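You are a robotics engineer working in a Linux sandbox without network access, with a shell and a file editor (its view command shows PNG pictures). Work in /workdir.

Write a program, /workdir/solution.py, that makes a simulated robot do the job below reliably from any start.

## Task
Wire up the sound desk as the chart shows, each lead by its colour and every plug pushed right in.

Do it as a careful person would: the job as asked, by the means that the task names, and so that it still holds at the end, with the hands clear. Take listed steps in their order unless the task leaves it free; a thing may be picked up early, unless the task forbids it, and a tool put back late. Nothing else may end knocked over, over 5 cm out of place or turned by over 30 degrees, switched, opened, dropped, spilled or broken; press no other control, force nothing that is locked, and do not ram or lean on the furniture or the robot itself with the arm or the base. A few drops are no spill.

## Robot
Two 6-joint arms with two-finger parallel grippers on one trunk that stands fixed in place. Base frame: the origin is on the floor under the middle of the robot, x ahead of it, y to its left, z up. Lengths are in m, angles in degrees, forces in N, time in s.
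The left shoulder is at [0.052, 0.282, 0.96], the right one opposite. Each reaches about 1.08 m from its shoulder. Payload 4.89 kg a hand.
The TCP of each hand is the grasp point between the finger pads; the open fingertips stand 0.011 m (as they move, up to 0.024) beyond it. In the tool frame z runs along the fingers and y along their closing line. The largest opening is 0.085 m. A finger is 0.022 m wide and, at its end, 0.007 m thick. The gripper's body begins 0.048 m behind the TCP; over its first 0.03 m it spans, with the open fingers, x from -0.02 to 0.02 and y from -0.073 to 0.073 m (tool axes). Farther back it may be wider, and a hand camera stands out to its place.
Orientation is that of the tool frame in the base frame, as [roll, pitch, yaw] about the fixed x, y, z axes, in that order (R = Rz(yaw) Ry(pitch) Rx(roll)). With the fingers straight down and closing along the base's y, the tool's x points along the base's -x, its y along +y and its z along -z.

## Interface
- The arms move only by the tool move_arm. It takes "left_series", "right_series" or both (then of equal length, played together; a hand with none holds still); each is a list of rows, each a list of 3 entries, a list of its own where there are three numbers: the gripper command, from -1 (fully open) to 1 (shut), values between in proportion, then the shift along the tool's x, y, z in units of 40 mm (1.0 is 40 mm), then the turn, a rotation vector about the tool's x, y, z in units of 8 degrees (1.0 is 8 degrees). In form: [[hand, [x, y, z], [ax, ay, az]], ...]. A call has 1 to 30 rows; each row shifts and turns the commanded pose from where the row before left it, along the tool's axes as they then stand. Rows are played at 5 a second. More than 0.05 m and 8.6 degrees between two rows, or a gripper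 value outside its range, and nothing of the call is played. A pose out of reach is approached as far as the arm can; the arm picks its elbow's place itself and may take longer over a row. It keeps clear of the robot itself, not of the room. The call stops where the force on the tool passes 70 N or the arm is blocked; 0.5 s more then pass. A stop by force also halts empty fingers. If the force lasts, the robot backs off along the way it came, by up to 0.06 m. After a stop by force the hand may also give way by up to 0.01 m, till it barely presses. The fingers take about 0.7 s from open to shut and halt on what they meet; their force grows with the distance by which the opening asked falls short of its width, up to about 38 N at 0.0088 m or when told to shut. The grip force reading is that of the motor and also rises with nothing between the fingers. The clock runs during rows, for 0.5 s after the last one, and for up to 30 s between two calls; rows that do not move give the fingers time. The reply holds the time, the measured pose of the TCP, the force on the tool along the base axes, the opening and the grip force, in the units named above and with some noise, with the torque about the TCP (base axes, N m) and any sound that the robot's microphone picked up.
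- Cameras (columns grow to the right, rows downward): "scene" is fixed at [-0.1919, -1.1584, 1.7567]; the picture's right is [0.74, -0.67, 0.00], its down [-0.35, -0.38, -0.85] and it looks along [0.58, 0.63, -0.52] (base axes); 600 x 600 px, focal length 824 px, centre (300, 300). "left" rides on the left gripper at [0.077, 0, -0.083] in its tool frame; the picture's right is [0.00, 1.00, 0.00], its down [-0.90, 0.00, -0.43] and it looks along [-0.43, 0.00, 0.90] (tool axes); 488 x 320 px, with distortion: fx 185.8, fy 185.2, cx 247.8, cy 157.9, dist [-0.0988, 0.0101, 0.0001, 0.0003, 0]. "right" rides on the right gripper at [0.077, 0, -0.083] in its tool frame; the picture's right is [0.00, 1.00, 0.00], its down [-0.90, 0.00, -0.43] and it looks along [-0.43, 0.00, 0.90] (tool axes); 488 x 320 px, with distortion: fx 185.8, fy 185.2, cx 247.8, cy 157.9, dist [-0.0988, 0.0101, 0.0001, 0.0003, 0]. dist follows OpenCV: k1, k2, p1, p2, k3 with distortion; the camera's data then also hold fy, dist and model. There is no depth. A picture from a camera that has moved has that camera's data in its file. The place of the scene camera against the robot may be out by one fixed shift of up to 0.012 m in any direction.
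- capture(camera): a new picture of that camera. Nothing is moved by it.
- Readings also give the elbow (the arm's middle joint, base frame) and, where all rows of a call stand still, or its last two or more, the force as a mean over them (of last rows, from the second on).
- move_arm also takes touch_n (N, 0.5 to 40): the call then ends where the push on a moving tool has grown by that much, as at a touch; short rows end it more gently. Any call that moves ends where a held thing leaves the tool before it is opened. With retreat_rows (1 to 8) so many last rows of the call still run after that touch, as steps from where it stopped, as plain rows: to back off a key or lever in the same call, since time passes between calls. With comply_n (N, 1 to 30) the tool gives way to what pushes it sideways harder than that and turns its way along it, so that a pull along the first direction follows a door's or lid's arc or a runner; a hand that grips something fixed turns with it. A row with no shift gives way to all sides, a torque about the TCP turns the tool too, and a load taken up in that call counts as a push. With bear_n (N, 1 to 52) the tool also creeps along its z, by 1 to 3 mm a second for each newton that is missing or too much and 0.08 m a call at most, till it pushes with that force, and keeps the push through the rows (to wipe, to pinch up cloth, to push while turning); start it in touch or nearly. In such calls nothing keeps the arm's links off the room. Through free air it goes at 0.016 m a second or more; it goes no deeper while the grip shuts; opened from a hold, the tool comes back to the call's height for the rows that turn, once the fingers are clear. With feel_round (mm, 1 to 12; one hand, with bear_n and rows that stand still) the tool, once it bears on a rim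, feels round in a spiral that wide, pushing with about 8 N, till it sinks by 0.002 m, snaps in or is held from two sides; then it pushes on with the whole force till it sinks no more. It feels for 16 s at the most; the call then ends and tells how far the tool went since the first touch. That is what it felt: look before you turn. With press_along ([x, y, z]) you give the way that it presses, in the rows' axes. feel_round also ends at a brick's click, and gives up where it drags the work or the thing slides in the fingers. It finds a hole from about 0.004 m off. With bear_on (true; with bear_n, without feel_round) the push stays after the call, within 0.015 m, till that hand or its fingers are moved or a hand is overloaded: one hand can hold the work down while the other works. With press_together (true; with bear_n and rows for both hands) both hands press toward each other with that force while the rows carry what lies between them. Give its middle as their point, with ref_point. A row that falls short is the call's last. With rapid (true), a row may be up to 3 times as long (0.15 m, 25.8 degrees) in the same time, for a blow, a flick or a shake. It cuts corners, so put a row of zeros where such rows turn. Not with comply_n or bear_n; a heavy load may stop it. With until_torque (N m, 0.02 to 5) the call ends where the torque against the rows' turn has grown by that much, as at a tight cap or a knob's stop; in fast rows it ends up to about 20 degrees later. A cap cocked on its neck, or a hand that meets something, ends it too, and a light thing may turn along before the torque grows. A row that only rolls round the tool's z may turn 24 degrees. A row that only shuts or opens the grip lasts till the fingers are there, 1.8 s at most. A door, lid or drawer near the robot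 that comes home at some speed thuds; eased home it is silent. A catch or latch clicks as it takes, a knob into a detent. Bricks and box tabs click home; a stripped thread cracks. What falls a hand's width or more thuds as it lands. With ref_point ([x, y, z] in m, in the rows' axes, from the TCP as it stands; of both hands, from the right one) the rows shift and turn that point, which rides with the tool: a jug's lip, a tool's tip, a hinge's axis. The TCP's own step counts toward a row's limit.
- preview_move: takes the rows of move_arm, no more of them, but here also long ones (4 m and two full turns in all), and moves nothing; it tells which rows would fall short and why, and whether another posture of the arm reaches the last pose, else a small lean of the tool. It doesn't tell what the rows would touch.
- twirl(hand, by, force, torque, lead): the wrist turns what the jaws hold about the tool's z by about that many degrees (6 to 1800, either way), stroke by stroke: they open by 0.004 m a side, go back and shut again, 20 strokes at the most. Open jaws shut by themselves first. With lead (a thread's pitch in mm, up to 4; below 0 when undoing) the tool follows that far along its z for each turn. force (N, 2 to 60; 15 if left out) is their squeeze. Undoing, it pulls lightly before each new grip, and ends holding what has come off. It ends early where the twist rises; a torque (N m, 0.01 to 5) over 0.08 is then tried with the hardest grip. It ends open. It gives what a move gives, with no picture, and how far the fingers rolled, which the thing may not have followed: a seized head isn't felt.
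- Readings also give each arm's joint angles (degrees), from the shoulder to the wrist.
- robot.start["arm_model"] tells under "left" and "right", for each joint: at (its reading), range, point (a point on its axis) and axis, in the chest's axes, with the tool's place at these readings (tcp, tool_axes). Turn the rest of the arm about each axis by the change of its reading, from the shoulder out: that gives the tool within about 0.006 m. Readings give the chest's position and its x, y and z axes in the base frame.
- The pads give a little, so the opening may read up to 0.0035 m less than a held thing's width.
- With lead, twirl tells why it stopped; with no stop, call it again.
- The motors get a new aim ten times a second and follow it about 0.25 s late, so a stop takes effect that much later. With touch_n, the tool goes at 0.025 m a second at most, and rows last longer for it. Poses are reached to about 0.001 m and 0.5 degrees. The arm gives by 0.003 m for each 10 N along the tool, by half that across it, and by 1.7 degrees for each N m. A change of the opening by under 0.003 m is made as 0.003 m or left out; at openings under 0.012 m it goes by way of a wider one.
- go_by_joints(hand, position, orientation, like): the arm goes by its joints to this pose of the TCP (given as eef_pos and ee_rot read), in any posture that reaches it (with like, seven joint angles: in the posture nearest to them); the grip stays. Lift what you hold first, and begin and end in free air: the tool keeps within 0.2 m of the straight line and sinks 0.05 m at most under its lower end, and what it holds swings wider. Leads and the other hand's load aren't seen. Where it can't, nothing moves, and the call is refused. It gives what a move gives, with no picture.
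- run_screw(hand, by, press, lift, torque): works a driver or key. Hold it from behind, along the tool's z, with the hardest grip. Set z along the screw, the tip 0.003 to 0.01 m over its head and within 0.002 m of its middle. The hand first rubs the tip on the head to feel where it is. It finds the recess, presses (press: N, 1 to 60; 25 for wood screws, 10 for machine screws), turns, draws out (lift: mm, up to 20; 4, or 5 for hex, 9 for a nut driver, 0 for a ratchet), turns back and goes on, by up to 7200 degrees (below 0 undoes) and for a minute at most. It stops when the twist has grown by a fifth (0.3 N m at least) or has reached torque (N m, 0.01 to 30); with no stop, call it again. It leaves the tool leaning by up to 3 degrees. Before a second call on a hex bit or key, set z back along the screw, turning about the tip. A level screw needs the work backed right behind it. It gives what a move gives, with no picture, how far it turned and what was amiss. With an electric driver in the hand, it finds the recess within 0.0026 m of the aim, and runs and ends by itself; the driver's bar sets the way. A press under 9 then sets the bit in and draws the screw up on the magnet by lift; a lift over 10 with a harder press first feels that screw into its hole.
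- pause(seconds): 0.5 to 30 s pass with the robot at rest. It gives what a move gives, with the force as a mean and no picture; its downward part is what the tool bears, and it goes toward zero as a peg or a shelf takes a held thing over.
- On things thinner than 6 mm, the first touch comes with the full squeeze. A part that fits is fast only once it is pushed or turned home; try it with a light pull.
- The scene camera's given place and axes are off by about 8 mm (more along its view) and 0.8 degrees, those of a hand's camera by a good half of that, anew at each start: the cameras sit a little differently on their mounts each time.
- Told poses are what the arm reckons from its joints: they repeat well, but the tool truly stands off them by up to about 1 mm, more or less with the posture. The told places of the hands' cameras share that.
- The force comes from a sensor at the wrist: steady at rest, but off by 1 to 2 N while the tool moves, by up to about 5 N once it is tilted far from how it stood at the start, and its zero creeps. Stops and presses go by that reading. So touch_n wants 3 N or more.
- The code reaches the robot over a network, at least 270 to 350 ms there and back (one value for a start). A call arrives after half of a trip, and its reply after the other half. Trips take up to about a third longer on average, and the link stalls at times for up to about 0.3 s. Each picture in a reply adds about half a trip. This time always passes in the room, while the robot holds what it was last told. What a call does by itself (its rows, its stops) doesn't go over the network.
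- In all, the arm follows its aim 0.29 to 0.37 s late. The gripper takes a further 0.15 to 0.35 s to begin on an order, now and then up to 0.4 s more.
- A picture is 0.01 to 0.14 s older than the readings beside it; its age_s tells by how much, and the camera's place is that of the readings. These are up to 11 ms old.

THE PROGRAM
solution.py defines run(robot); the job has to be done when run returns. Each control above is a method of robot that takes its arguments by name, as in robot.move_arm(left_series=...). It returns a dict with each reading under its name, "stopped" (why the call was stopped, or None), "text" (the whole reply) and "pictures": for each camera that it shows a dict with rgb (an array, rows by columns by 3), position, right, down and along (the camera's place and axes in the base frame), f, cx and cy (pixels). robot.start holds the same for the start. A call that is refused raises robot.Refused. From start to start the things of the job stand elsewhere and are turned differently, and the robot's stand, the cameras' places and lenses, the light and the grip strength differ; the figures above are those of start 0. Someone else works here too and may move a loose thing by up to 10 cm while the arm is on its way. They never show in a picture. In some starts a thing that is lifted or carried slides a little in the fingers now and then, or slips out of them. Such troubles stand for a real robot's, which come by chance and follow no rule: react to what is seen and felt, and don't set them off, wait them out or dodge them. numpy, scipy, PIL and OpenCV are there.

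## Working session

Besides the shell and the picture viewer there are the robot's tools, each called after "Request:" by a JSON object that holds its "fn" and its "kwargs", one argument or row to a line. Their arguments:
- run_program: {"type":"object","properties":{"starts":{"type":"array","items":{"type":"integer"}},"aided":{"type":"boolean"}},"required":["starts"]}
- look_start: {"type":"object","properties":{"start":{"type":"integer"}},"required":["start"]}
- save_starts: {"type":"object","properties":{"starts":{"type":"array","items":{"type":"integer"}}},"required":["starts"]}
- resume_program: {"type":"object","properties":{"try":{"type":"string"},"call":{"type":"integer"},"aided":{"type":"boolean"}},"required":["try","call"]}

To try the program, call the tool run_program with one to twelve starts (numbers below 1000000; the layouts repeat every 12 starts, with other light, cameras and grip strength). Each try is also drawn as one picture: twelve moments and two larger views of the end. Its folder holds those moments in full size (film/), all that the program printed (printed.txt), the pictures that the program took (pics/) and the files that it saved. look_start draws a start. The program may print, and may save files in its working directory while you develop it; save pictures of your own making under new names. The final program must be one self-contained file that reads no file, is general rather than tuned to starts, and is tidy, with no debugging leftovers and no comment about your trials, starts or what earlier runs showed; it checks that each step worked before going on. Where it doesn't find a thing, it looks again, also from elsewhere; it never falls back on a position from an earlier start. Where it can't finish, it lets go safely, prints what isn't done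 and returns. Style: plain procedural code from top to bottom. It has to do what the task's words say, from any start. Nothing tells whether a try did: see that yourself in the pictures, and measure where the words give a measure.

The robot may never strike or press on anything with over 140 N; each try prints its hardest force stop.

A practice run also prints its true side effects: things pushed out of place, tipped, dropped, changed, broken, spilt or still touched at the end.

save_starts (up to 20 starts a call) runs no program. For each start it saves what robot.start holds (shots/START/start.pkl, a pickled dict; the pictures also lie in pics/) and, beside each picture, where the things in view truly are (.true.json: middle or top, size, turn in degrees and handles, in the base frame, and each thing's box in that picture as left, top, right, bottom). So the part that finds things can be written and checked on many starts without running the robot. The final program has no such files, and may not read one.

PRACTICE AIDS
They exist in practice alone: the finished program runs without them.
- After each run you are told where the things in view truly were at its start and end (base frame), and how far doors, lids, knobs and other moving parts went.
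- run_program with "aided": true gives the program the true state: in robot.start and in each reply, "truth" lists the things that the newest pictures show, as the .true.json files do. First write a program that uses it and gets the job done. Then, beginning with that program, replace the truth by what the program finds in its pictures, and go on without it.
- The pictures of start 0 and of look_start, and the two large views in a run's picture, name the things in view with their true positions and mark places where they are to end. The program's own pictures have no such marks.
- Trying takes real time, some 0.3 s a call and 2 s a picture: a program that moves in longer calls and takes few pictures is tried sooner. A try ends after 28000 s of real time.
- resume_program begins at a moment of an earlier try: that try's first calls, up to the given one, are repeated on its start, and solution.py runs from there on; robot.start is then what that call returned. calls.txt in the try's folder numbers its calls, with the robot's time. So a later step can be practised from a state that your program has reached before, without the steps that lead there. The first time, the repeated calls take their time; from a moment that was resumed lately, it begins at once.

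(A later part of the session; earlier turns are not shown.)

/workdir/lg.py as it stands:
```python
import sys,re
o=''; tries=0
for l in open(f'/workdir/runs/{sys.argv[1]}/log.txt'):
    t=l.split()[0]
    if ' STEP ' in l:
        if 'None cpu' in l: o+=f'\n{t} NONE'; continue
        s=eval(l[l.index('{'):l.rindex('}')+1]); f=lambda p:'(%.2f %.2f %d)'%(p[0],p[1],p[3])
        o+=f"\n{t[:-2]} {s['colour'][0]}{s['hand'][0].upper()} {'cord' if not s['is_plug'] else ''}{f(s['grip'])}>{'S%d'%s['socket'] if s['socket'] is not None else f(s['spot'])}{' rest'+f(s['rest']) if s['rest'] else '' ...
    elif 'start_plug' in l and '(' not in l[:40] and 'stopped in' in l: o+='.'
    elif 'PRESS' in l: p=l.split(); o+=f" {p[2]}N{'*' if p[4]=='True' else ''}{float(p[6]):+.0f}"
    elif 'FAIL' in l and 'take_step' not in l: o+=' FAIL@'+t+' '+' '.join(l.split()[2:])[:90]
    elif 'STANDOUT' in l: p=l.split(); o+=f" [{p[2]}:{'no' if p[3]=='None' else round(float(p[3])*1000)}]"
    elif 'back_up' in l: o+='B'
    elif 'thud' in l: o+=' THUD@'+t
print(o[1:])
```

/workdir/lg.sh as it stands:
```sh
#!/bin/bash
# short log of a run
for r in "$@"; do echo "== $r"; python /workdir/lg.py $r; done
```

```bash
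cd /workdir; for r in runs/0*_start*; do s=${r##*start}; if [ $((s%12)) = 2 ] && [ -f $r/log.txt ]; then echo $r; grep "BOX 4" $r/log.txt; fi; done; ./lg.sh 025_start110 026_start1202 | cut -c1-170
```

```text
runs/012_start14
  59.9 BOX 4 [ 864.458 -268.953  779.027    0.123    0.292] cpu 0.5
runs/015_start14
 512.1 BOX 4 [ 847.417 -268.681  776.093    3.657   -2.704] cpu 0.7
 524.8 BOX 4 [ 866.095 -268.86   779.211    0.969    0.361] cpu 1.0
runs/022_start26
 538.0 BOX 4 [ 845.888 -269.13   776.406    3.409   -2.526] cpu 0.5
 562.3 BOX 4 [ 864.96  -268.707  778.871    1.218    0.468] cpu 0.7
runs/024_start38
 535.5 BOX 4 [ 846.11  -271.31   779.356    3.426    0.387] cpu 0.8
 559.8 BOX 4 [ 865.674 -270.794  778.737    1.141    0.567] cpu 0.7
 594.7 BOX 4 [ 864.448 -270.519  779.4      0.858    0.543] cpu 0.7
 611.2 BOX 4 [ 866.406 -270.796  778.251    0.791    0.419] cpu 0.9
 649.2 BOX 4 [ 864.585 -270.765  779.519    1.289    0.546] cpu 0.5
 665.6 BOX 4 [ 864.648 -270.965  779.268    0.879    0.517] cpu 0.6
1361.2 BOX 4 [ 863.961 -293.754  773.141    7.73     0.165] cpu 1.2
runs/025_start110
 574.9 BOX 4 [ 845.466 -269.187  777.138    3.591   -2.397] cpu 0.4
 601.5 BOX 4 [ 865.862 -270.126  779.485    1.42     0.699] cpu 0.5
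1137.2 BOX 4 [ 863.649 -293.105  773.704    8.345    0.39 ] cpu 1.1
runs/026_start11654
 324.5 BOX 4 [ 846.429 -269.513  776.066    3.072   -2.725] cpu 0.4
 348.5 BOX 4 [ 864.908 -269.987  779.297    0.603    0.456] cpu 0.5
runs/026_start1202
 449.2 BOX 4 [ 845.88  -269.439  775.112    3.301   -2.529] cpu 0.4
 473.9 BOX 4 [ 864.086 -269.863  778.577    1.363    0.491] cpu 0.6
1169.3 BOX 4 [ 861.758 -291.763  773.321    8.159    0.528] cpu 1.0
runs/026_start4814
 471.0 BOX 4 [ 846.208 -269.739  774.813    3.022   -2.599] cpu 0.4
 495.8 BOX 4 [ 863.917 -270.389  778.396    1.254    0.616] cpu 0.5
1166.6 BOX 4 [ 860.467 -297.737  773.744   10.176    0.772] cpu 1.1
== 025_start110
43 rR (0.63 -0.05 98)>S5 rest(0.69 -0.32 -120) c8.5.. 9N+7 12N+5 12N-2 18N*+1
153 rR (0.66 -0.30 -90)>S7 c0.1. 9N-1 13N-2 17N*-0
228 gL (0.72 0.39 100)>S1 rest(0.67 -0.11 -125) c10.9.. 10N+6 14N+0 17N*-1
335 gR (0.65 -0.10 -96)>S3 c0.1. 10N-1 11N-1 17N*-1
408 pL (0.68 0.40 89)>(0.65 0.00 -90) rest(0.65 0.38 90) c10.2
465 pR (0.65 -0.00 -86)>S8 rest(0.69 -0.47 -120) c0.7. 10N-1 12N-1 20N*-0
567 pR (0.68 -0.40 -62)>S9 c0.2B 22N+5B... 10N+10 13N+10 13N+8 12N+2 16N*-1
680 bL (0.84 0.36 88)>S6 rest(0.67 0.16 125) c11.0. 10N-1 11N-1 16N*-1
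781 bL (0.64 0.15 99)>S4 c0.1.. 10N+1 11N-0 17N*+0
858 yR (0.90 -0.50 -84)>(0.65 0.00 90) rest(0.65 -0.38 -90) c12.4
916 yL (0.65 0.01 83)>S2 rest(0.69 0.36 120) c0.7. 9N-1 12N-1 17N*-1
1018 yL (0.68 0.33 71)>S0 c0.1B 19N-0B. 9N-0 14N-1 17N*-1 [0:1] [1:0] [2:0] [3:0] [4:0] [5:0] [6:0] [7:1] [8:0] [9:no] [9:0] 17N+1
== 026_start1202
43 rR (0.63 -0.05 98)>S5 rest(0.69 -0.32 -120) c8.5. 8N-0 14N-2 17N*-1
149 rR (0.66 -0.31 -92)>S7 c0.1. 8N-1 13N-2 17N*-1
223 pL (0.68 0.39 94)>(0.77 0.10 -90) rest(0.77 0.48 90) c10.4
281 pL (0.75 0.47 91)>(0.65 -0.15 -90) rest(0.65 0.23 90) c3.2
340 pR (0.65 -0.15 -89)>S8 rest(0.69 -0.47 -120) c0.7. 8N-0 12N-1 19N*+0
441 pR (0.66 -0.46 -95)>S9 c0.3B 20N+5B. 10N+7 12N+6 12N-0 16N*-2
542 gL (0.69 0.03 -102)>S3 rest(0.69 0.32 120) c9.0. 9N-1 12N-1 18N*-1
644 gL (0.66 0.30 92)>S1 c0.1.. 10N+2 12N+0 17N*-1
719 bL (0.84 0.36 88)>S6 rest(0.67 0.16 125) c11.0. 9N-1 11N-1 18N*+0
819 bL (0.64 0.15 102)>S4 c0.1.. 8N-0 13N-1 16N*-1
892 yR (0.90 -0.50 -84)>(0.65 0.00 90) rest(0.65 -0.38 -90) c12.3
949 yL (0.65 0.00 71)>S2 rest(0.69 0.36 120) c0.7.. 9N-0 14N-1 16N*-2
1053 yL (0.69 0.32 64)>S0 c0.1B 18N+1B. 8N-0 11N-1 19N*-2 [0:0] [1:0] [2:0] [3:1] [4:-2] [5:0] [6:0] [7:0] [8:0] [9:no] [9:0] 20N-0
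```

View /workdir/runs/029_start334346/film.png

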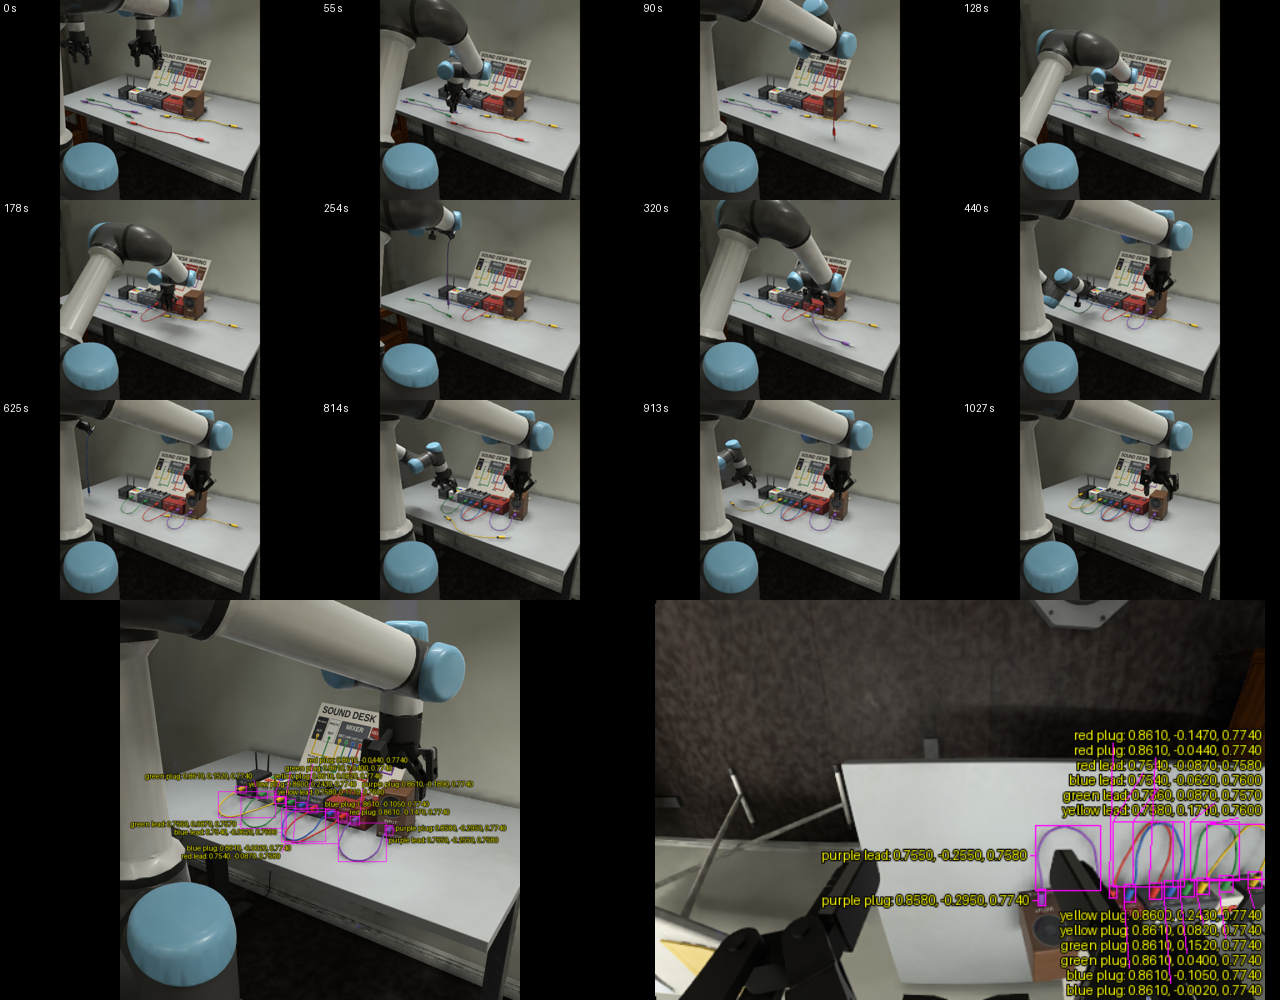

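Request:
{"fn": "run_program", "kwargs": {
  "starts": [898332,811405,27818,464307,68596,805949,295602,324775,821936,635145,311638,545387]
}}

```text
start 898332: the program ran to its end; ended at 1110 s after 579 calls; force stops 0; side effects: none; picture: runs/030_start898332/film.png
truly, at the start (base frame, m): yellow lead middle [0.846, -0.263, 0.743]; yellow plug middle [0.831, -0.071, 0.747], turned 5.0 degrees; yellow plug middle [0.858, -0.456, 0.747], turned -177.0 degrees; green lead middle [0.661, 0.204, 0.743]; green plug middle [0.692, 0.394, 0.747], turned -6.0 degrees; green plug middle [0.631, 0.013, 0.747], turned 130.0 degrees; blue lead middle [0.809, 0.229, 0.745]; blue plug middle [0.818, 0.422, 0.747], turned 173.0 degrees; blue plug middle [0.804, 0.036, 0.747], turned -8.0 degrees; red lead middle [0.664, -0.15, 0.743]; red plug middle [0.668, 0.043, 0.747], turned -1.0 degrees; red plug middle [0.659, -0.343, 0.747], turned 178.0 degrees; purple lead middle [0.806, 0.206, 0.743]; purple plug middle [0.864, 0.389, 0.747], turned -17.0 degrees; purple plug middle [0.748, 0.023, 0.747], turned 165.0 degrees; studio speaker middle [0.918, -0.267, 0.808], turned -94.0 degrees
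truly, at the end (base frame, m): yellow lead middle [0.759, 0.168, 0.76]; yellow plug middle [0.861, 0.241, 0.774], turned -91.0 degrees; yellow plug middle [0.861, 0.082, 0.774], turned -91.0 degrees; green lead middle [0.756, 0.087, 0.757]; green plug middle [0.861, 0.152, 0.774], turned -89.0 degrees; green plug middle [0.861, 0.04, 0.774], turned 94.0 degrees; blue lead middle [0.754, -0.064, 0.761]; blue plug middle [0.861, -0.105, 0.774], turned 90.0 degrees; blue plug middle [0.861, -0.002, 0.774], turned 90.0 degrees; red lead middle [0.755, -0.088, 0.757]; red plug middle [0.861, -0.147, 0.774], turned 87.0 degrees; red plug middle [0.861, -0.044, 0.774], turned -92.0 degrees; purple lead middle [0.753, -0.237, 0.759]; purple plug middle [0.861, -0.189, 0.774], turned -88.0 degrees; purple plug middle [0.861, -0.27, 0.774], turned -88.0 degrees
All plugs are in.

start 811405: the program ran to its end; ended at 1063 s after 539 calls; force stops 0; side effects: none; picture: runs/030_start811405/film.png
truly, at the start (base frame, m): yellow lead middle [0.8, -0.255, 0.743]; yellow plug middle [0.805, -0.062, 0.747], turned -1.0 degrees; yellow plug middle [0.792, -0.448, 0.747], turned 178.0 degrees; green lead middle [0.652, 0.196, 0.743]; green plug middle [0.66, 0.389, 0.747], turned 1.0 degrees; green plug middle [0.644, 0.003, 0.747], turned 137.0 degrees; blue lead middle [0.83, 0.16, 0.743]; blue plug middle [0.823, 0.352, 0.747], turned -178.0 degrees; blue plug middle [0.839, -0.033, 0.747], turned 3.0 degrees; red lead middle [0.612, -0.166, 0.743]; red plug middle [0.605, 0.027, 0.747], turned 2.0 degrees; red plug middle [0.617, -0.359, 0.747], turned -179.0 degrees; purple lead middle [0.765, 0.123, 0.743]; purple plug middle [0.771, 0.316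, 0.747], turned -1.0 degrees; purple plug middle [0.757, -0.07, 0.747], turned 177.0 degrees
truly, at the end (base frame, m): yellow lead middle [0.757, 0.163, 0.76]; yellow plug middle [0.861, 0.23, 0.774], turned -90.0 degrees; yellow plug middle [0.861, 0.082, 0.774], turned 95.0 degrees; green lead middle [0.756, 0.087, 0.757]; green plug middle [0.861, 0.152, 0.774], turned -90.0 degrees; green plug middle [0.861, 0.04, 0.774], turned 102.0 degrees; blue lead middle [0.754, -0.062, 0.76]; blue plug middle [0.861, -0.105, 0.774], turned 88.0 degrees; blue plug middle [0.861, -0.002, 0.774], turned 90.0 degrees; red lead middle [0.754, -0.087, 0.758]; red plug middle [0.861, -0.044, 0.774], turned -89.0 degrees; red plug middle [0.861, -0.147, 0.774], turned -90.0 degrees; purple lead middle [0.753, -0.235, 0.758]; purple plug middle [0.861, -0.189, 0.774], turned 92.0 degrees; purple plug middle [0.861, -0.263, 0.774], turned -90.0 degrees
All plugs are in.

start 27818: the program ran to its end; ended at 1193 s after 632 calls; force stops 0; side effects: none; picture: runs/030_start27818/film.png
truly, at the start (base frame, m): yellow lead middle [0.856, -0.325, 0.747]; yellow plug middle [0.796, -0.145, 0.747], turned 0.0 degrees; yellow plug middle [0.897, -0.51, 0.747], turned -172.0 degrees; green lead middle [0.721, 0.209, 0.743]; green plug middle [0.724, 0.397, 0.747], turned -170.0 degrees; green plug middle [0.683, 0.022, 0.747], turned -7.0 degrees; blue lead middle [0.841, 0.177, 0.743]; blue plug middle [0.844, 0.37, 0.747], turned 179.0 degrees; blue plug middle [0.84, -0.016, 0.747], turned 0.0 degrees; red lead middle [0.657, -0.234, 0.743]; red plug middle [0.629, -0.042, 0.747], turned 8.0 degrees; red plug middle [0.682, -0.425, 0.747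], turned -173.0 degrees; purple lead middle [0.707, 0.21, 0.745]; purple plug middle [0.68, 0.402, 0.747], turned -175.0 degrees; purple plug middle [0.745, 0.021, 0.747], turned 13.0 degrees; wireless receiver middle [0.915, 0.242, 0.802], turned -84.0 degrees
truly, at the end (base frame, m): yellow lead middle [0.759, 0.173, 0.761]; yellow plug middle [0.861, 0.247, 0.774], turned 87.0 degrees; yellow plug middle [0.861, 0.082, 0.774], turned -86.0 degrees; green lead middle [0.756, 0.087, 0.757]; green plug middle [0.861, 0.152, 0.774], turned -91.0 degrees; green plug middle [0.861, 0.04, 0.774], turned 95.0 degrees; blue lead middle [0.754, -0.061, 0.76]; blue plug middle [0.861, -0.105, 0.774], turned 89.0 degrees; blue plug middle [0.861, -0.002, 0.774], turned 90.0 degrees; red lead middle [0.754, -0.087, 0.758]; red plug middle [0.861, -0.044, 0.774], turned -87.0 degrees; red plug middle [0.861, -0.147, 0.774], turned -91.0 degrees; purple lead middle [0.753, -0.242, 0.758]; purple plug middle [0.861, -0.189, 0.774], turned -77.0 degrees; purple plug middle [0.861, -0.28, 0.774], turned -87.0 degrees
Setback: the plug did not go home in SPEAKER INPUT
All plugs are in.

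start 464307: the program ran to its end; ended at 1106 s after 589 calls; force stops 0; side effects: none; picture: runs/030_start464307/film.png
truly, at the start (base frame, m): yellow lead middle [0.838, -0.174, 0.743]; yellow plug middle [0.789, 0.013, 0.747], turned 15.0 degrees; yellow plug middle [0.884, -0.361, 0.747], turned -166.0 degrees; green lead middle [0.641, 0.235, 0.743]; green plug middle [0.649, 0.428, 0.747], turned 1.0 degrees; green plug middle [0.634, 0.042, 0.747], turned 137.0 degrees; blue lead middle [0.825, 0.33, 0.743]; blue plug middle [0.849, 0.521, 0.747], turned 173.0 degrees; blue plug middle [0.803, 0.138, 0.747], turned -6.0 degrees; red lead middle [0.76, -0.195, 0.743]; red plug middle [0.706, -0.01, 0.747], turned 17.0 degrees; red plug middle [0.812, -0.381, 0.747], turned -165.0 degrees; purple lead middle [0.766, 0.353, 0.743]; purple plug middle [0.775, 0.546, 0.747], turned -2.0 degrees; purple plug middle [0.756, 0.161, 0.747], turned 177.0 degrees
truly, at the end (base frame, m): yellow lead middle [0.758, 0.262, 0.761]; yellow plug middle [0.861, 0.182, 0.774], turned 96.0 degrees; yellow plug middle [0.861, 0.33, 0.774], turned 85.0 degrees; green lead middle [0.756, 0.188, 0.757]; green plug middle [0.861, 0.252, 0.774], turned -91.0 degrees; green plug middle [0.861, 0.14, 0.774], turned 106.0 degrees; blue lead middle [0.755, 0.039, 0.76]; blue plug middle [0.861, 0.098, 0.774], turned 89.0 degrees; blue plug middle [0.861, -0.005, 0.774], turned -90.0 degrees; red lead middle [0.754, 0.012, 0.759]; red plug middle [0.861, 0.056, 0.774], turned -89.0 degrees; red plug middle [0.861, -0.047, 0.774], turned -90.0 degrees; purple lead middle [0.754, -0.136, 0.758]; purple plug middle [0.861, -0.171, 0.774], turned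 -69.0 degrees; purple plug middle [0.861, -0.089, 0.774], turned -90.0 degrees
All plugs are in.

start 68596: the program ran to its end; ended at 1147 s after 556 calls; force stops 0; side effects: none; picture: runs/030_start68596/film.png
truly, at the start (base frame, m): yellow lead middle [0.866, -0.37, 0.743]; yellow plug middle [0.828, -0.18, 0.747], turned 12.0 degrees; yellow plug middle [0.903, -0.559, 0.747], turned -169.0 degrees; green lead middle [0.691, 0.147, 0.743]; green plug middle [0.702, 0.339, 0.747], turned 0.0 degrees; green plug middle [0.681, -0.046, 0.747], turned 136.0 degrees; blue lead middle [0.82, 0.155, 0.743]; blue plug middle [0.828, 0.348, 0.747], turned 178.0 degrees; blue plug middle [0.815, -0.037, 0.747], turned -1.0 degrees; red lead middle [0.63, -0.25, 0.743]; red plug middle [0.632, -0.057, 0.747], turned 0.0 degrees; red plug middle [0.626, -0.443, 0.747], turned 179.0 degrees; purple lead middle [0.773, 0.118, 0.743]; purple plug middle [0.764, 0.311, 0.747], turned 3.0 degrees; purple plug middle [0.781, -0.075, 0.747], turned -178.0 degrees
truly, at the end (base frame, m): yellow lead middle [0.757, 0.113, 0.76]; yellow plug middle [0.861, 0.181, 0.774], turned -92.0 degrees; yellow plug middle [0.861, 0.032, 0.774], turned 86.0 degrees; green lead middle [0.756, 0.037, 0.757]; green plug middle [0.861, 0.102, 0.774], turned -90.0 degrees; green plug middle [0.861, -0.01, 0.774], turned 111.0 degrees; blue lead middle [0.754, -0.112, 0.76]; blue plug middle [0.861, -0.155, 0.774], turned 89.0 degrees; blue plug middle [0.861, -0.052, 0.774], turned 90.0 degrees; red lead middle [0.755, -0.138, 0.758]; red plug middle [0.861, -0.197, 0.774], turned 88.0 degrees; red plug middle [0.861, -0.094, 0.774], turned -91.0 degrees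; purple lead middle [0.753, -0.283, 0.758]; purple plug middle [0.861, -0.239, 0.774], turned -81.0 degrees; purple plug middle [0.861, -0.313, 0.774], turned -89.0 degrees; studio speaker middle [0.921, -0.313, 0.808], turned -90.0 degrees
All plugs are in.

start 805949: the program ran to its end; ended at 1082 s after 552 calls; force stops 0; side effects: none; picture: runs/030_start805949/film.png
truly, at the start (base frame, m): yellow lead middle [0.806, -0.271, 0.743]; yellow plug middle [0.815, -0.078, 0.747], turned -2.0 degrees; yellow plug middle [0.795, -0.464, 0.747], turned 176.0 degrees; green lead middle [0.667, 0.199, 0.743]; green plug middle [0.688, 0.39, 0.747], turned -3.0 degrees; green plug middle [0.646, 0.007, 0.747], turned 133.0 degrees; blue lead middle [0.82, 0.265, 0.743]; blue plug middle [0.808, 0.458, 0.747], turned -177.0 degrees; blue plug middle [0.833, 0.073, 0.747], turned 4.0 degrees; red lead middle [0.66, -0.257, 0.743]; red plug middle [0.702, -0.068, 0.747], turned -12.0 degrees; red plug middle [0.615, -0.444, 0.747], turned 166.0 degrees; purple lead middle [0.773, 0.207, 0.743]; purple plug middle [0.75, 0.398, 0.747], turned 7.0 degrees; purple plug middle [0.794, 0.015, 0.747], turned -174.0 degrees; wireless receiver middle [0.909, 0.234, 0.802], turned -88.0 degrees
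truly, at the end (base frame, m): yellow lead middle [0.758, 0.165, 0.76]; yellow plug middle [0.861, 0.234, 0.774], turned -92.0 degrees; yellow plug middle [0.861, 0.082, 0.774], turned -89.0 degrees; green lead middle [0.756, 0.088, 0.757]; green plug middle [0.861, 0.152, 0.774], turned -91.0 degrees; green plug middle [0.861, 0.04, 0.774], turned -124.0 degrees; blue lead middle [0.754, -0.063, 0.76]; blue plug middle [0.861, -0.105, 0.774], turned 87.0 degrees; blue plug middle [0.861, -0.002, 0.774], turned 90.0 degrees; red lead middle [0.755, -0.088, 0.758]; red plug middle [0.861, -0.147, 0.774], turned 87.0 degrees; red plug middle [0.861, -0.044, 0.774], turned -92.0 degrees; purple lead middle [0.753, -0.235, 0.759]; purple plug middle [0.861, -0.189, 0.774], turned -91.0 degrees; purple plug middle [0.861, -0.263, 0.774], turned -89.0 degrees
All plugs are in.

start 295602: the program ran to its end; ended at 1069 s after 554 calls; force stops 0; side effects: none; picture: runs/030_start295602/film.png
truly, at the start (base frame, m): yellow lead middle [0.686, -0.129, 0.743]; yellow plug middle [0.721, 0.055, 0.747], turned -23.0 degrees; yellow plug middle [0.703, -0.32, 0.747], turned -172.0 degrees; green lead middle [0.655, 0.143, 0.743]; green plug middle [0.673, 0.335, 0.747], turned -1.0 degrees; green plug middle [0.638, -0.05, 0.747], turned 169.0 degrees; blue lead middle [0.829, 0.222, 0.743]; blue plug middle [0.827, 0.415, 0.747], turned -179.0 degrees; blue plug middle [0.834, 0.029, 0.747], turned 2.0 degrees; red lead middle [0.737, -0.23, 0.743]; red plug middle [0.725, -0.038, 0.747], turned 3.0 degrees; red plug middle [0.746, -0.423, 0.747], turned -178.0 degrees; purple lead middle [0.766, 0.171, 0.743]; purple plug middle [0.744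, 0.362, 0.747], turned 7.0 degrees; purple plug middle [0.787, -0.022, 0.747], turned -174.0 degrees; wireless receiver middle [0.92, 0.23, 0.802], turned -90.0 degrees
truly, at the end (base frame, m): yellow lead middle [0.757, 0.161, 0.761]; yellow plug middle [0.861, 0.082, 0.774], turned -87.0 degrees; yellow plug middle [0.861, 0.23, 0.774], turned 89.0 degrees; green lead middle [0.756, 0.087, 0.757]; green plug middle [0.861, 0.152, 0.774], turned -90.0 degrees; green plug middle [0.861, 0.04, 0.774], turned -100.0 degrees; blue lead middle [0.754, -0.063, 0.76]; blue plug middle [0.861, -0.105, 0.774], turned 89.0 degrees; blue plug middle [0.861, -0.002, 0.774], turned 90.0 degrees; red lead middle [0.755, -0.088, 0.757]; red plug middle [0.861, -0.147, 0.774], turned -88.0 degrees; red plug middle [0.861, -0.044, 0.774], turned 94.0 degrees; purple lead middle [0.754, -0.234, 0.758]; purple plug middle [0.861, -0.266, 0.774], turned 95.0 degrees; purple plug middle [0.861, -0.189, 0.774], turned -88.0 degrees
All plugs are in.

start 324775: the program ran to its end; ended at 1104 s after 589 calls; force stops 0; side effects: none; picture: runs/030_start324775/film.png
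truly, at the start (base frame, m): yellow lead middle [0.791, -0.287, 0.743]; yellow plug middle [0.789, -0.094, 0.747], turned 1.0 degrees; yellow plug middle [0.791, -0.48, 0.747], turned 180.0 degrees; green lead middle [0.688, 0.13, 0.743]; green plug middle [0.71, 0.322, 0.747], turned -4.0 degrees; green plug middle [0.665, -0.061, 0.747], turned 133.0 degrees; blue lead middle [0.845, 0.252, 0.743]; blue plug middle [0.867, 0.444, 0.747], turned 166.0 degrees; blue plug middle [0.844, 0.059, 0.747], turned 5.0 degrees; red lead middle [0.727, -0.217, 0.743]; red plug middle [0.717, -0.024, 0.747], turned 3.0 degrees; red plug middle [0.735, -0.409, 0.747], turned -178.0 degrees; purple lead middle [0.804, 0.092, 0.743]; purple plug middle [0.779, 0.283, 0.747], turned 7.0 degrees; purple plug middle [0.83, -0.1, 0.747], turned -174.0 degrees; studio speaker middle [0.913, -0.269, 0.808], turned -91.0 degrees
truly, at the end (base frame, m): yellow lead middle [0.757, 0.163, 0.759]; yellow plug middle [0.861, 0.23, 0.774], turned -91.0 degrees; yellow plug middle [0.861, 0.082, 0.774], turned -91.0 degrees; green lead middle [0.756, 0.087, 0.757]; green plug middle [0.861, 0.152, 0.774], turned -90.0 degrees; green plug middle [0.861, 0.04, 0.774], turned 103.0 degrees; blue lead middle [0.755, -0.064, 0.76]; blue plug middle [0.861, -0.105, 0.774], turned -81.0 degrees; blue plug middle [0.861, -0.002, 0.774], turned 91.0 degrees; red lead middle [0.754, -0.088, 0.758]; red plug middle [0.861, -0.044, 0.774], turned -87.0 degrees; red plug middle [0.861, -0.147, 0.774], turned -90.0 degrees; purple lead middle [0.753, -0.238, 0.759]; purple plug middle [0.861, -0.189, 0.774], turned -96.0 degrees; purple plug middle [0.861, -0.27, 0.774], turned -87.0 degrees
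All plugs are in.

start 821936: the program ran to its end; ended at 1057 s after 537 calls; force stops 0; side effects: none; picture: runs/030_start821936/film.png
truly, at the start (base frame, m): yellow lead middle [0.818, -0.272, 0.743]; yellow plug middle [0.819, -0.079, 0.747], turned 0.0 degrees; yellow plug middle [0.816, -0.465, 0.747], turned 179.0 degrees; green lead middle [0.68, 0.196, 0.743]; green plug middle [0.681, 0.389, 0.747], turned 3.0 degrees; green plug middle [0.679, 0.003, 0.747], turned 139.0 degrees; blue lead middle [0.837, 0.213, 0.743]; blue plug middle [0.857, 0.405, 0.747], turned 174.0 degrees; blue plug middle [0.818, 0.021, 0.747], turned -5.0 degrees; red lead middle [0.714, -0.301, 0.743]; red plug middle [0.755, -0.113, 0.747], turned -12.0 degrees; red plug middle [0.672, -0.49, 0.747], turned 167.0 degrees; purple lead middle [0.747, 0.268, 0.743]; purple plug middle [0.718, 0.459, 0.747], turned 9.0 degrees; purple plug middle [0.773, 0.077, 0.747], turned -172.0 degrees; studio speaker middle [0.92, -0.263, 0.808], turned -90.0 degrees
truly, at the end (base frame, m): yellow lead middle [0.758, 0.167, 0.76]; yellow plug middle [0.861, 0.24, 0.774], turned -91.0 degrees; yellow plug middle [0.861, 0.082, 0.774], turned -90.0 degrees; green lead middle [0.756, 0.088, 0.757]; green plug middle [0.861, 0.152, 0.774], turned -90.0 degrees; green plug middle [0.861, 0.04, 0.774], turned 174.0 degrees; blue lead middle [0.754, -0.061, 0.759]; blue plug middle [0.861, -0.105, 0.774], turned 88.0 degrees; blue plug middle [0.861, -0.002, 0.774], turned 90.0 degrees; red lead middle [0.755, -0.087, 0.757]; red plug middle [0.861, -0.147, 0.774], turned 89.0 degrees; red plug middle [0.861, -0.044, 0.774], turned -93.0 degrees; purple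 lead middle [0.753, -0.234, 0.759]; purple plug middle [0.861, -0.189, 0.774], turned -88.0 degrees; purple plug middle [0.861, -0.263, 0.774], turned -89.0 degrees
All plugs are in.

start 635145: the program ran to its end; ended at 1068 s after 567 calls; force stops 0; side effects: none; picture: runs/030_start635145/film.png
truly, at the start (base frame, m): yellow lead middle [0.821, -0.317, 0.743]; yellow plug middle [0.805, -0.124, 0.747], turned 5.0 degrees; yellow plug middle [0.835, -0.509, 0.747], turned -176.0 degrees; green lead middle [0.622, 0.176, 0.743]; green plug middle [0.634, 0.369, 0.747], turned 0.0 degrees; green plug middle [0.61, -0.017, 0.747], turned 136.0 degrees; blue lead middle [0.818, 0.159, 0.743]; blue plug middle [0.822, 0.352, 0.747], turned 178.0 degrees; blue plug middle [0.816, -0.034, 0.747], turned 0.0 degrees; red lead middle [0.738, -0.272, 0.743]; red plug middle [0.71, -0.08, 0.747], turned 9.0 degrees; red plug middle [0.764, -0.463, 0.747], turned -173.0 degrees; purple lead middle [0.841, 0.252, 0.743]; purple plug middle [0.849, 0.445, 0.747], turned -2.0 degrees; purple plug middle [0.833, 0.059, 0.747], turned 177.0 degrees; studio speaker middle [0.92, -0.263, 0.808], turned -90.0 degrees
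truly, at the end (base frame, m): yellow lead middle [0.758, 0.165, 0.76]; yellow plug middle [0.861, 0.235, 0.774], turned -91.0 degrees; yellow plug middle [0.861, 0.082, 0.774], turned -93.0 degrees; green lead middle [0.756, 0.087, 0.757]; green plug middle [0.861, 0.152, 0.774], turned -90.0 degrees; green plug middle [0.861, 0.04, 0.774], turned 122.0 degrees; blue lead middle [0.754, -0.062, 0.76]; blue plug middle [0.861, -0.105, 0.774], turned -90.0 degrees; blue plug middle [0.861, -0.002, 0.774], turned 88.0 degrees; red lead middle [0.754, -0.088, 0.759]; red plug middle [0.861, -0.044, 0.774], turned -89.0 degrees; red plug middle [0.861, -0.147, 0.774], turned -90.0 degrees; purple lead middle [0.753, -0.237, 0.758]; purple plug middle [0.861, -0.189, 0.774], turned -89.0 degrees; purple plug middle [0.861, -0.263, 0.774], turned -88.0 degrees
All plugs are in.

start 311638: the program ran to its end; ended at 1028 s after 545 calls; force stops 0; side effects: none; picture: runs/030_start311638/film.png
truly, at the start (base frame, m): yellow lead middle [0.821, -0.163, 0.743]; yellow plug middle [0.786, 0.027, 0.747], turned 11.0 degrees; yellow plug middle [0.853, -0.353, 0.747], turned -171.0 degrees; green lead middle [0.614, 0.224, 0.743]; green plug middle [0.605, 0.417, 0.747], turned 6.0 degrees; green plug middle [0.623, 0.032, 0.747], turned 142.0 degrees; blue lead middle [0.847, 0.328, 0.743]; blue plug middle [0.892, 0.516, 0.747], turned 167.0 degrees; blue plug middle [0.807, 0.139, 0.747], turned -12.0 degrees; red lead middle [0.685, -0.171, 0.743]; red plug middle [0.707, 0.021, 0.747], turned -6.0 degrees; red plug middle [0.662, -0.362, 0.747], turned 173.0 degrees; purple lead middle [0.79, 0.349, 0.743]; purple plug middle [0.823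, 0.539, 0.747], turned -10.0 degrees; purple plug middle [0.754, 0.159, 0.747], turned 169.0 degrees; studio speaker middle [0.92, -0.163, 0.808], turned -90.0 degrees
truly, at the end (base frame, m): yellow lead middle [0.757, 0.262, 0.761]; yellow plug middle [0.861, 0.182, 0.774], turned -89.0 degrees; yellow plug middle [0.861, 0.331, 0.774], turned 89.0 degrees; green lead middle [0.755, 0.188, 0.758]; green plug middle [0.861, 0.14, 0.774], turned -84.0 degrees; green plug middle [0.861, 0.252, 0.774], turned 89.0 degrees; blue lead middle [0.755, 0.039, 0.759]; blue plug middle [0.861, 0.098, 0.774], turned 89.0 degrees; blue plug middle [0.861, -0.005, 0.774], turned -94.0 degrees; red lead middle [0.755, 0.012, 0.758]; red plug middle [0.861, -0.047, 0.774], turned 88.0 degrees; red plug middle [0.861, 0.056, 0.774], turned -92.0 degrees; purple lead middle [0.754, -0.133, 0.758]; purple plug middle [0.861, -0.163, 0.774], turned 107.0 degrees; purple plug middle [0.861, -0.089, 0.774], turned -91.0 degrees
All plugs are in.

start 545387: the program ran to its end; ended at 1105 s after 562 calls; force stops 0; side effects: none; picture: runs/030_start545387/film.png
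truly, at the start (base frame, m): yellow lead middle [0.786, -0.394, 0.743]; yellow plug middle [0.77, -0.201, 0.747], turned 5.0 degrees; yellow plug middle [0.8, -0.586, 0.747], turned -176.0 degrees; green lead middle [0.657, 0.041, 0.743]; green plug middle [0.699, 0.229, 0.747], turned -9.0 degrees; green plug middle [0.615, -0.147, 0.747], turned 127.0 degrees; blue lead middle [0.804, 0.038, 0.743]; blue plug middle [0.802, 0.231, 0.747], turned -180.0 degrees; blue plug middle [0.808, -0.155, 0.747], turned 1.0 degrees; red lead middle [0.701, -0.278, 0.743]; red plug middle [0.71, -0.085, 0.747], turned -2.0 degrees; red plug middle [0.691, -0.47, 0.747], turned 177.0 degrees; purple lead middle [0.764, 0.157, 0.743]; purple plug middle [0.773, 0.349, 0.747], turned -2.0 degrees; purple plug middle [0.753, -0.036, 0.747], turned 176.0 degrees; studio speaker middle [0.92, -0.363, 0.808], turned -90.0 degrees
truly, at the end (base frame, m): yellow lead middle [0.758, 0.064, 0.76]; yellow plug middle [0.861, 0.134, 0.774], turned -90.0 degrees; yellow plug middle [0.861, -0.018, 0.774], turned -91.0 degrees; green lead middle [0.756, -0.013, 0.757]; green plug middle [0.861, 0.053, 0.774], turned -91.0 degrees; green plug middle [0.861, -0.06, 0.774], turned -115.0 degrees; blue lead middle [0.755, -0.161, 0.759]; blue plug middle [0.861, -0.102, 0.774], turned -92.0 degrees; blue plug middle [0.861, -0.205, 0.774], turned 94.0 degrees; red lead middle [0.755, -0.188, 0.757]; red plug middle [0.861, -0.247, 0.774], turned 88.0 degrees; red plug middle [0.861, -0.144, 0.774], turned -97.0 degrees; purple lead middle [0.754, -0.333, 0.758]; purple plug middle [0.861, -0.363, 0.774], turned 98.0 degrees; purple plug middle [0.861, -0.289, 0.774], turned -91.0 degrees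; studio speaker middle [0.921, -0.363, 0.808], turned -90.0 degrees
All plugs are in.
```

View /workdir/runs/030_start27818/film.png

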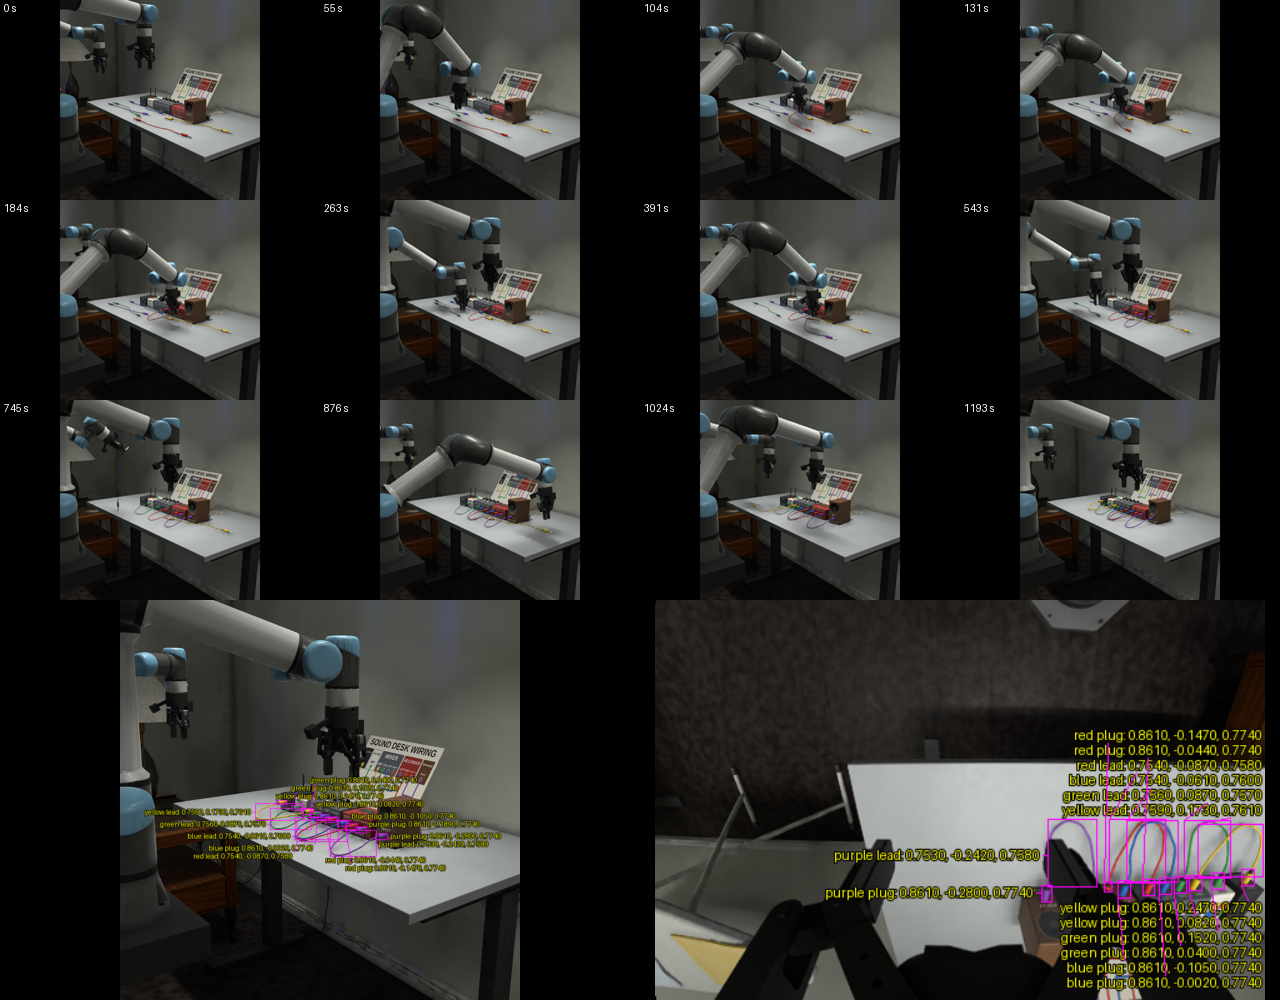

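```bash
cd /workdir; cmp solution.py solution_clean_v1.py && cmp solution.py runs/030_start27818/solution.py && echo same; head -5 runs/030_start27818/calls.txt | cut -c1-250; grep -il "thud\|left the tool\|limit" runs/029_*/calls.txt runs/030_*/calls.txt; cat runs/029_*/printed.txt runs/030_*/printed.txt | sort | uniq -c; ls runs/030_start27818/pics | head -30 | tr '\n' ' '
```

```text
same
1 2.7 s move_arm
2 3.0 s capture
3 3.4 s capture
4 6.5 s move_arm
5 6.8 s capture
     24 All plugs are in.
      1 Setback: the plug did not go home in SPEAKER INPUT
000_left.json 000_left.png 000_right.json 000_right.png 000_scene.json 000_scene.png 002_left.json 002_left.png 003_right.json 003_right.png 006_left.json 006_left.png 007_right.json 007_right.png 009_left.json 009_left.png 010_right.json 010_right.png 013_left.json 013_left.png 014_right.json 014_right.png 016_left.json 016_left.png 017_right.json 017_right.png 020_left.json 020_left.png 021_right.json 021_right.png 
```

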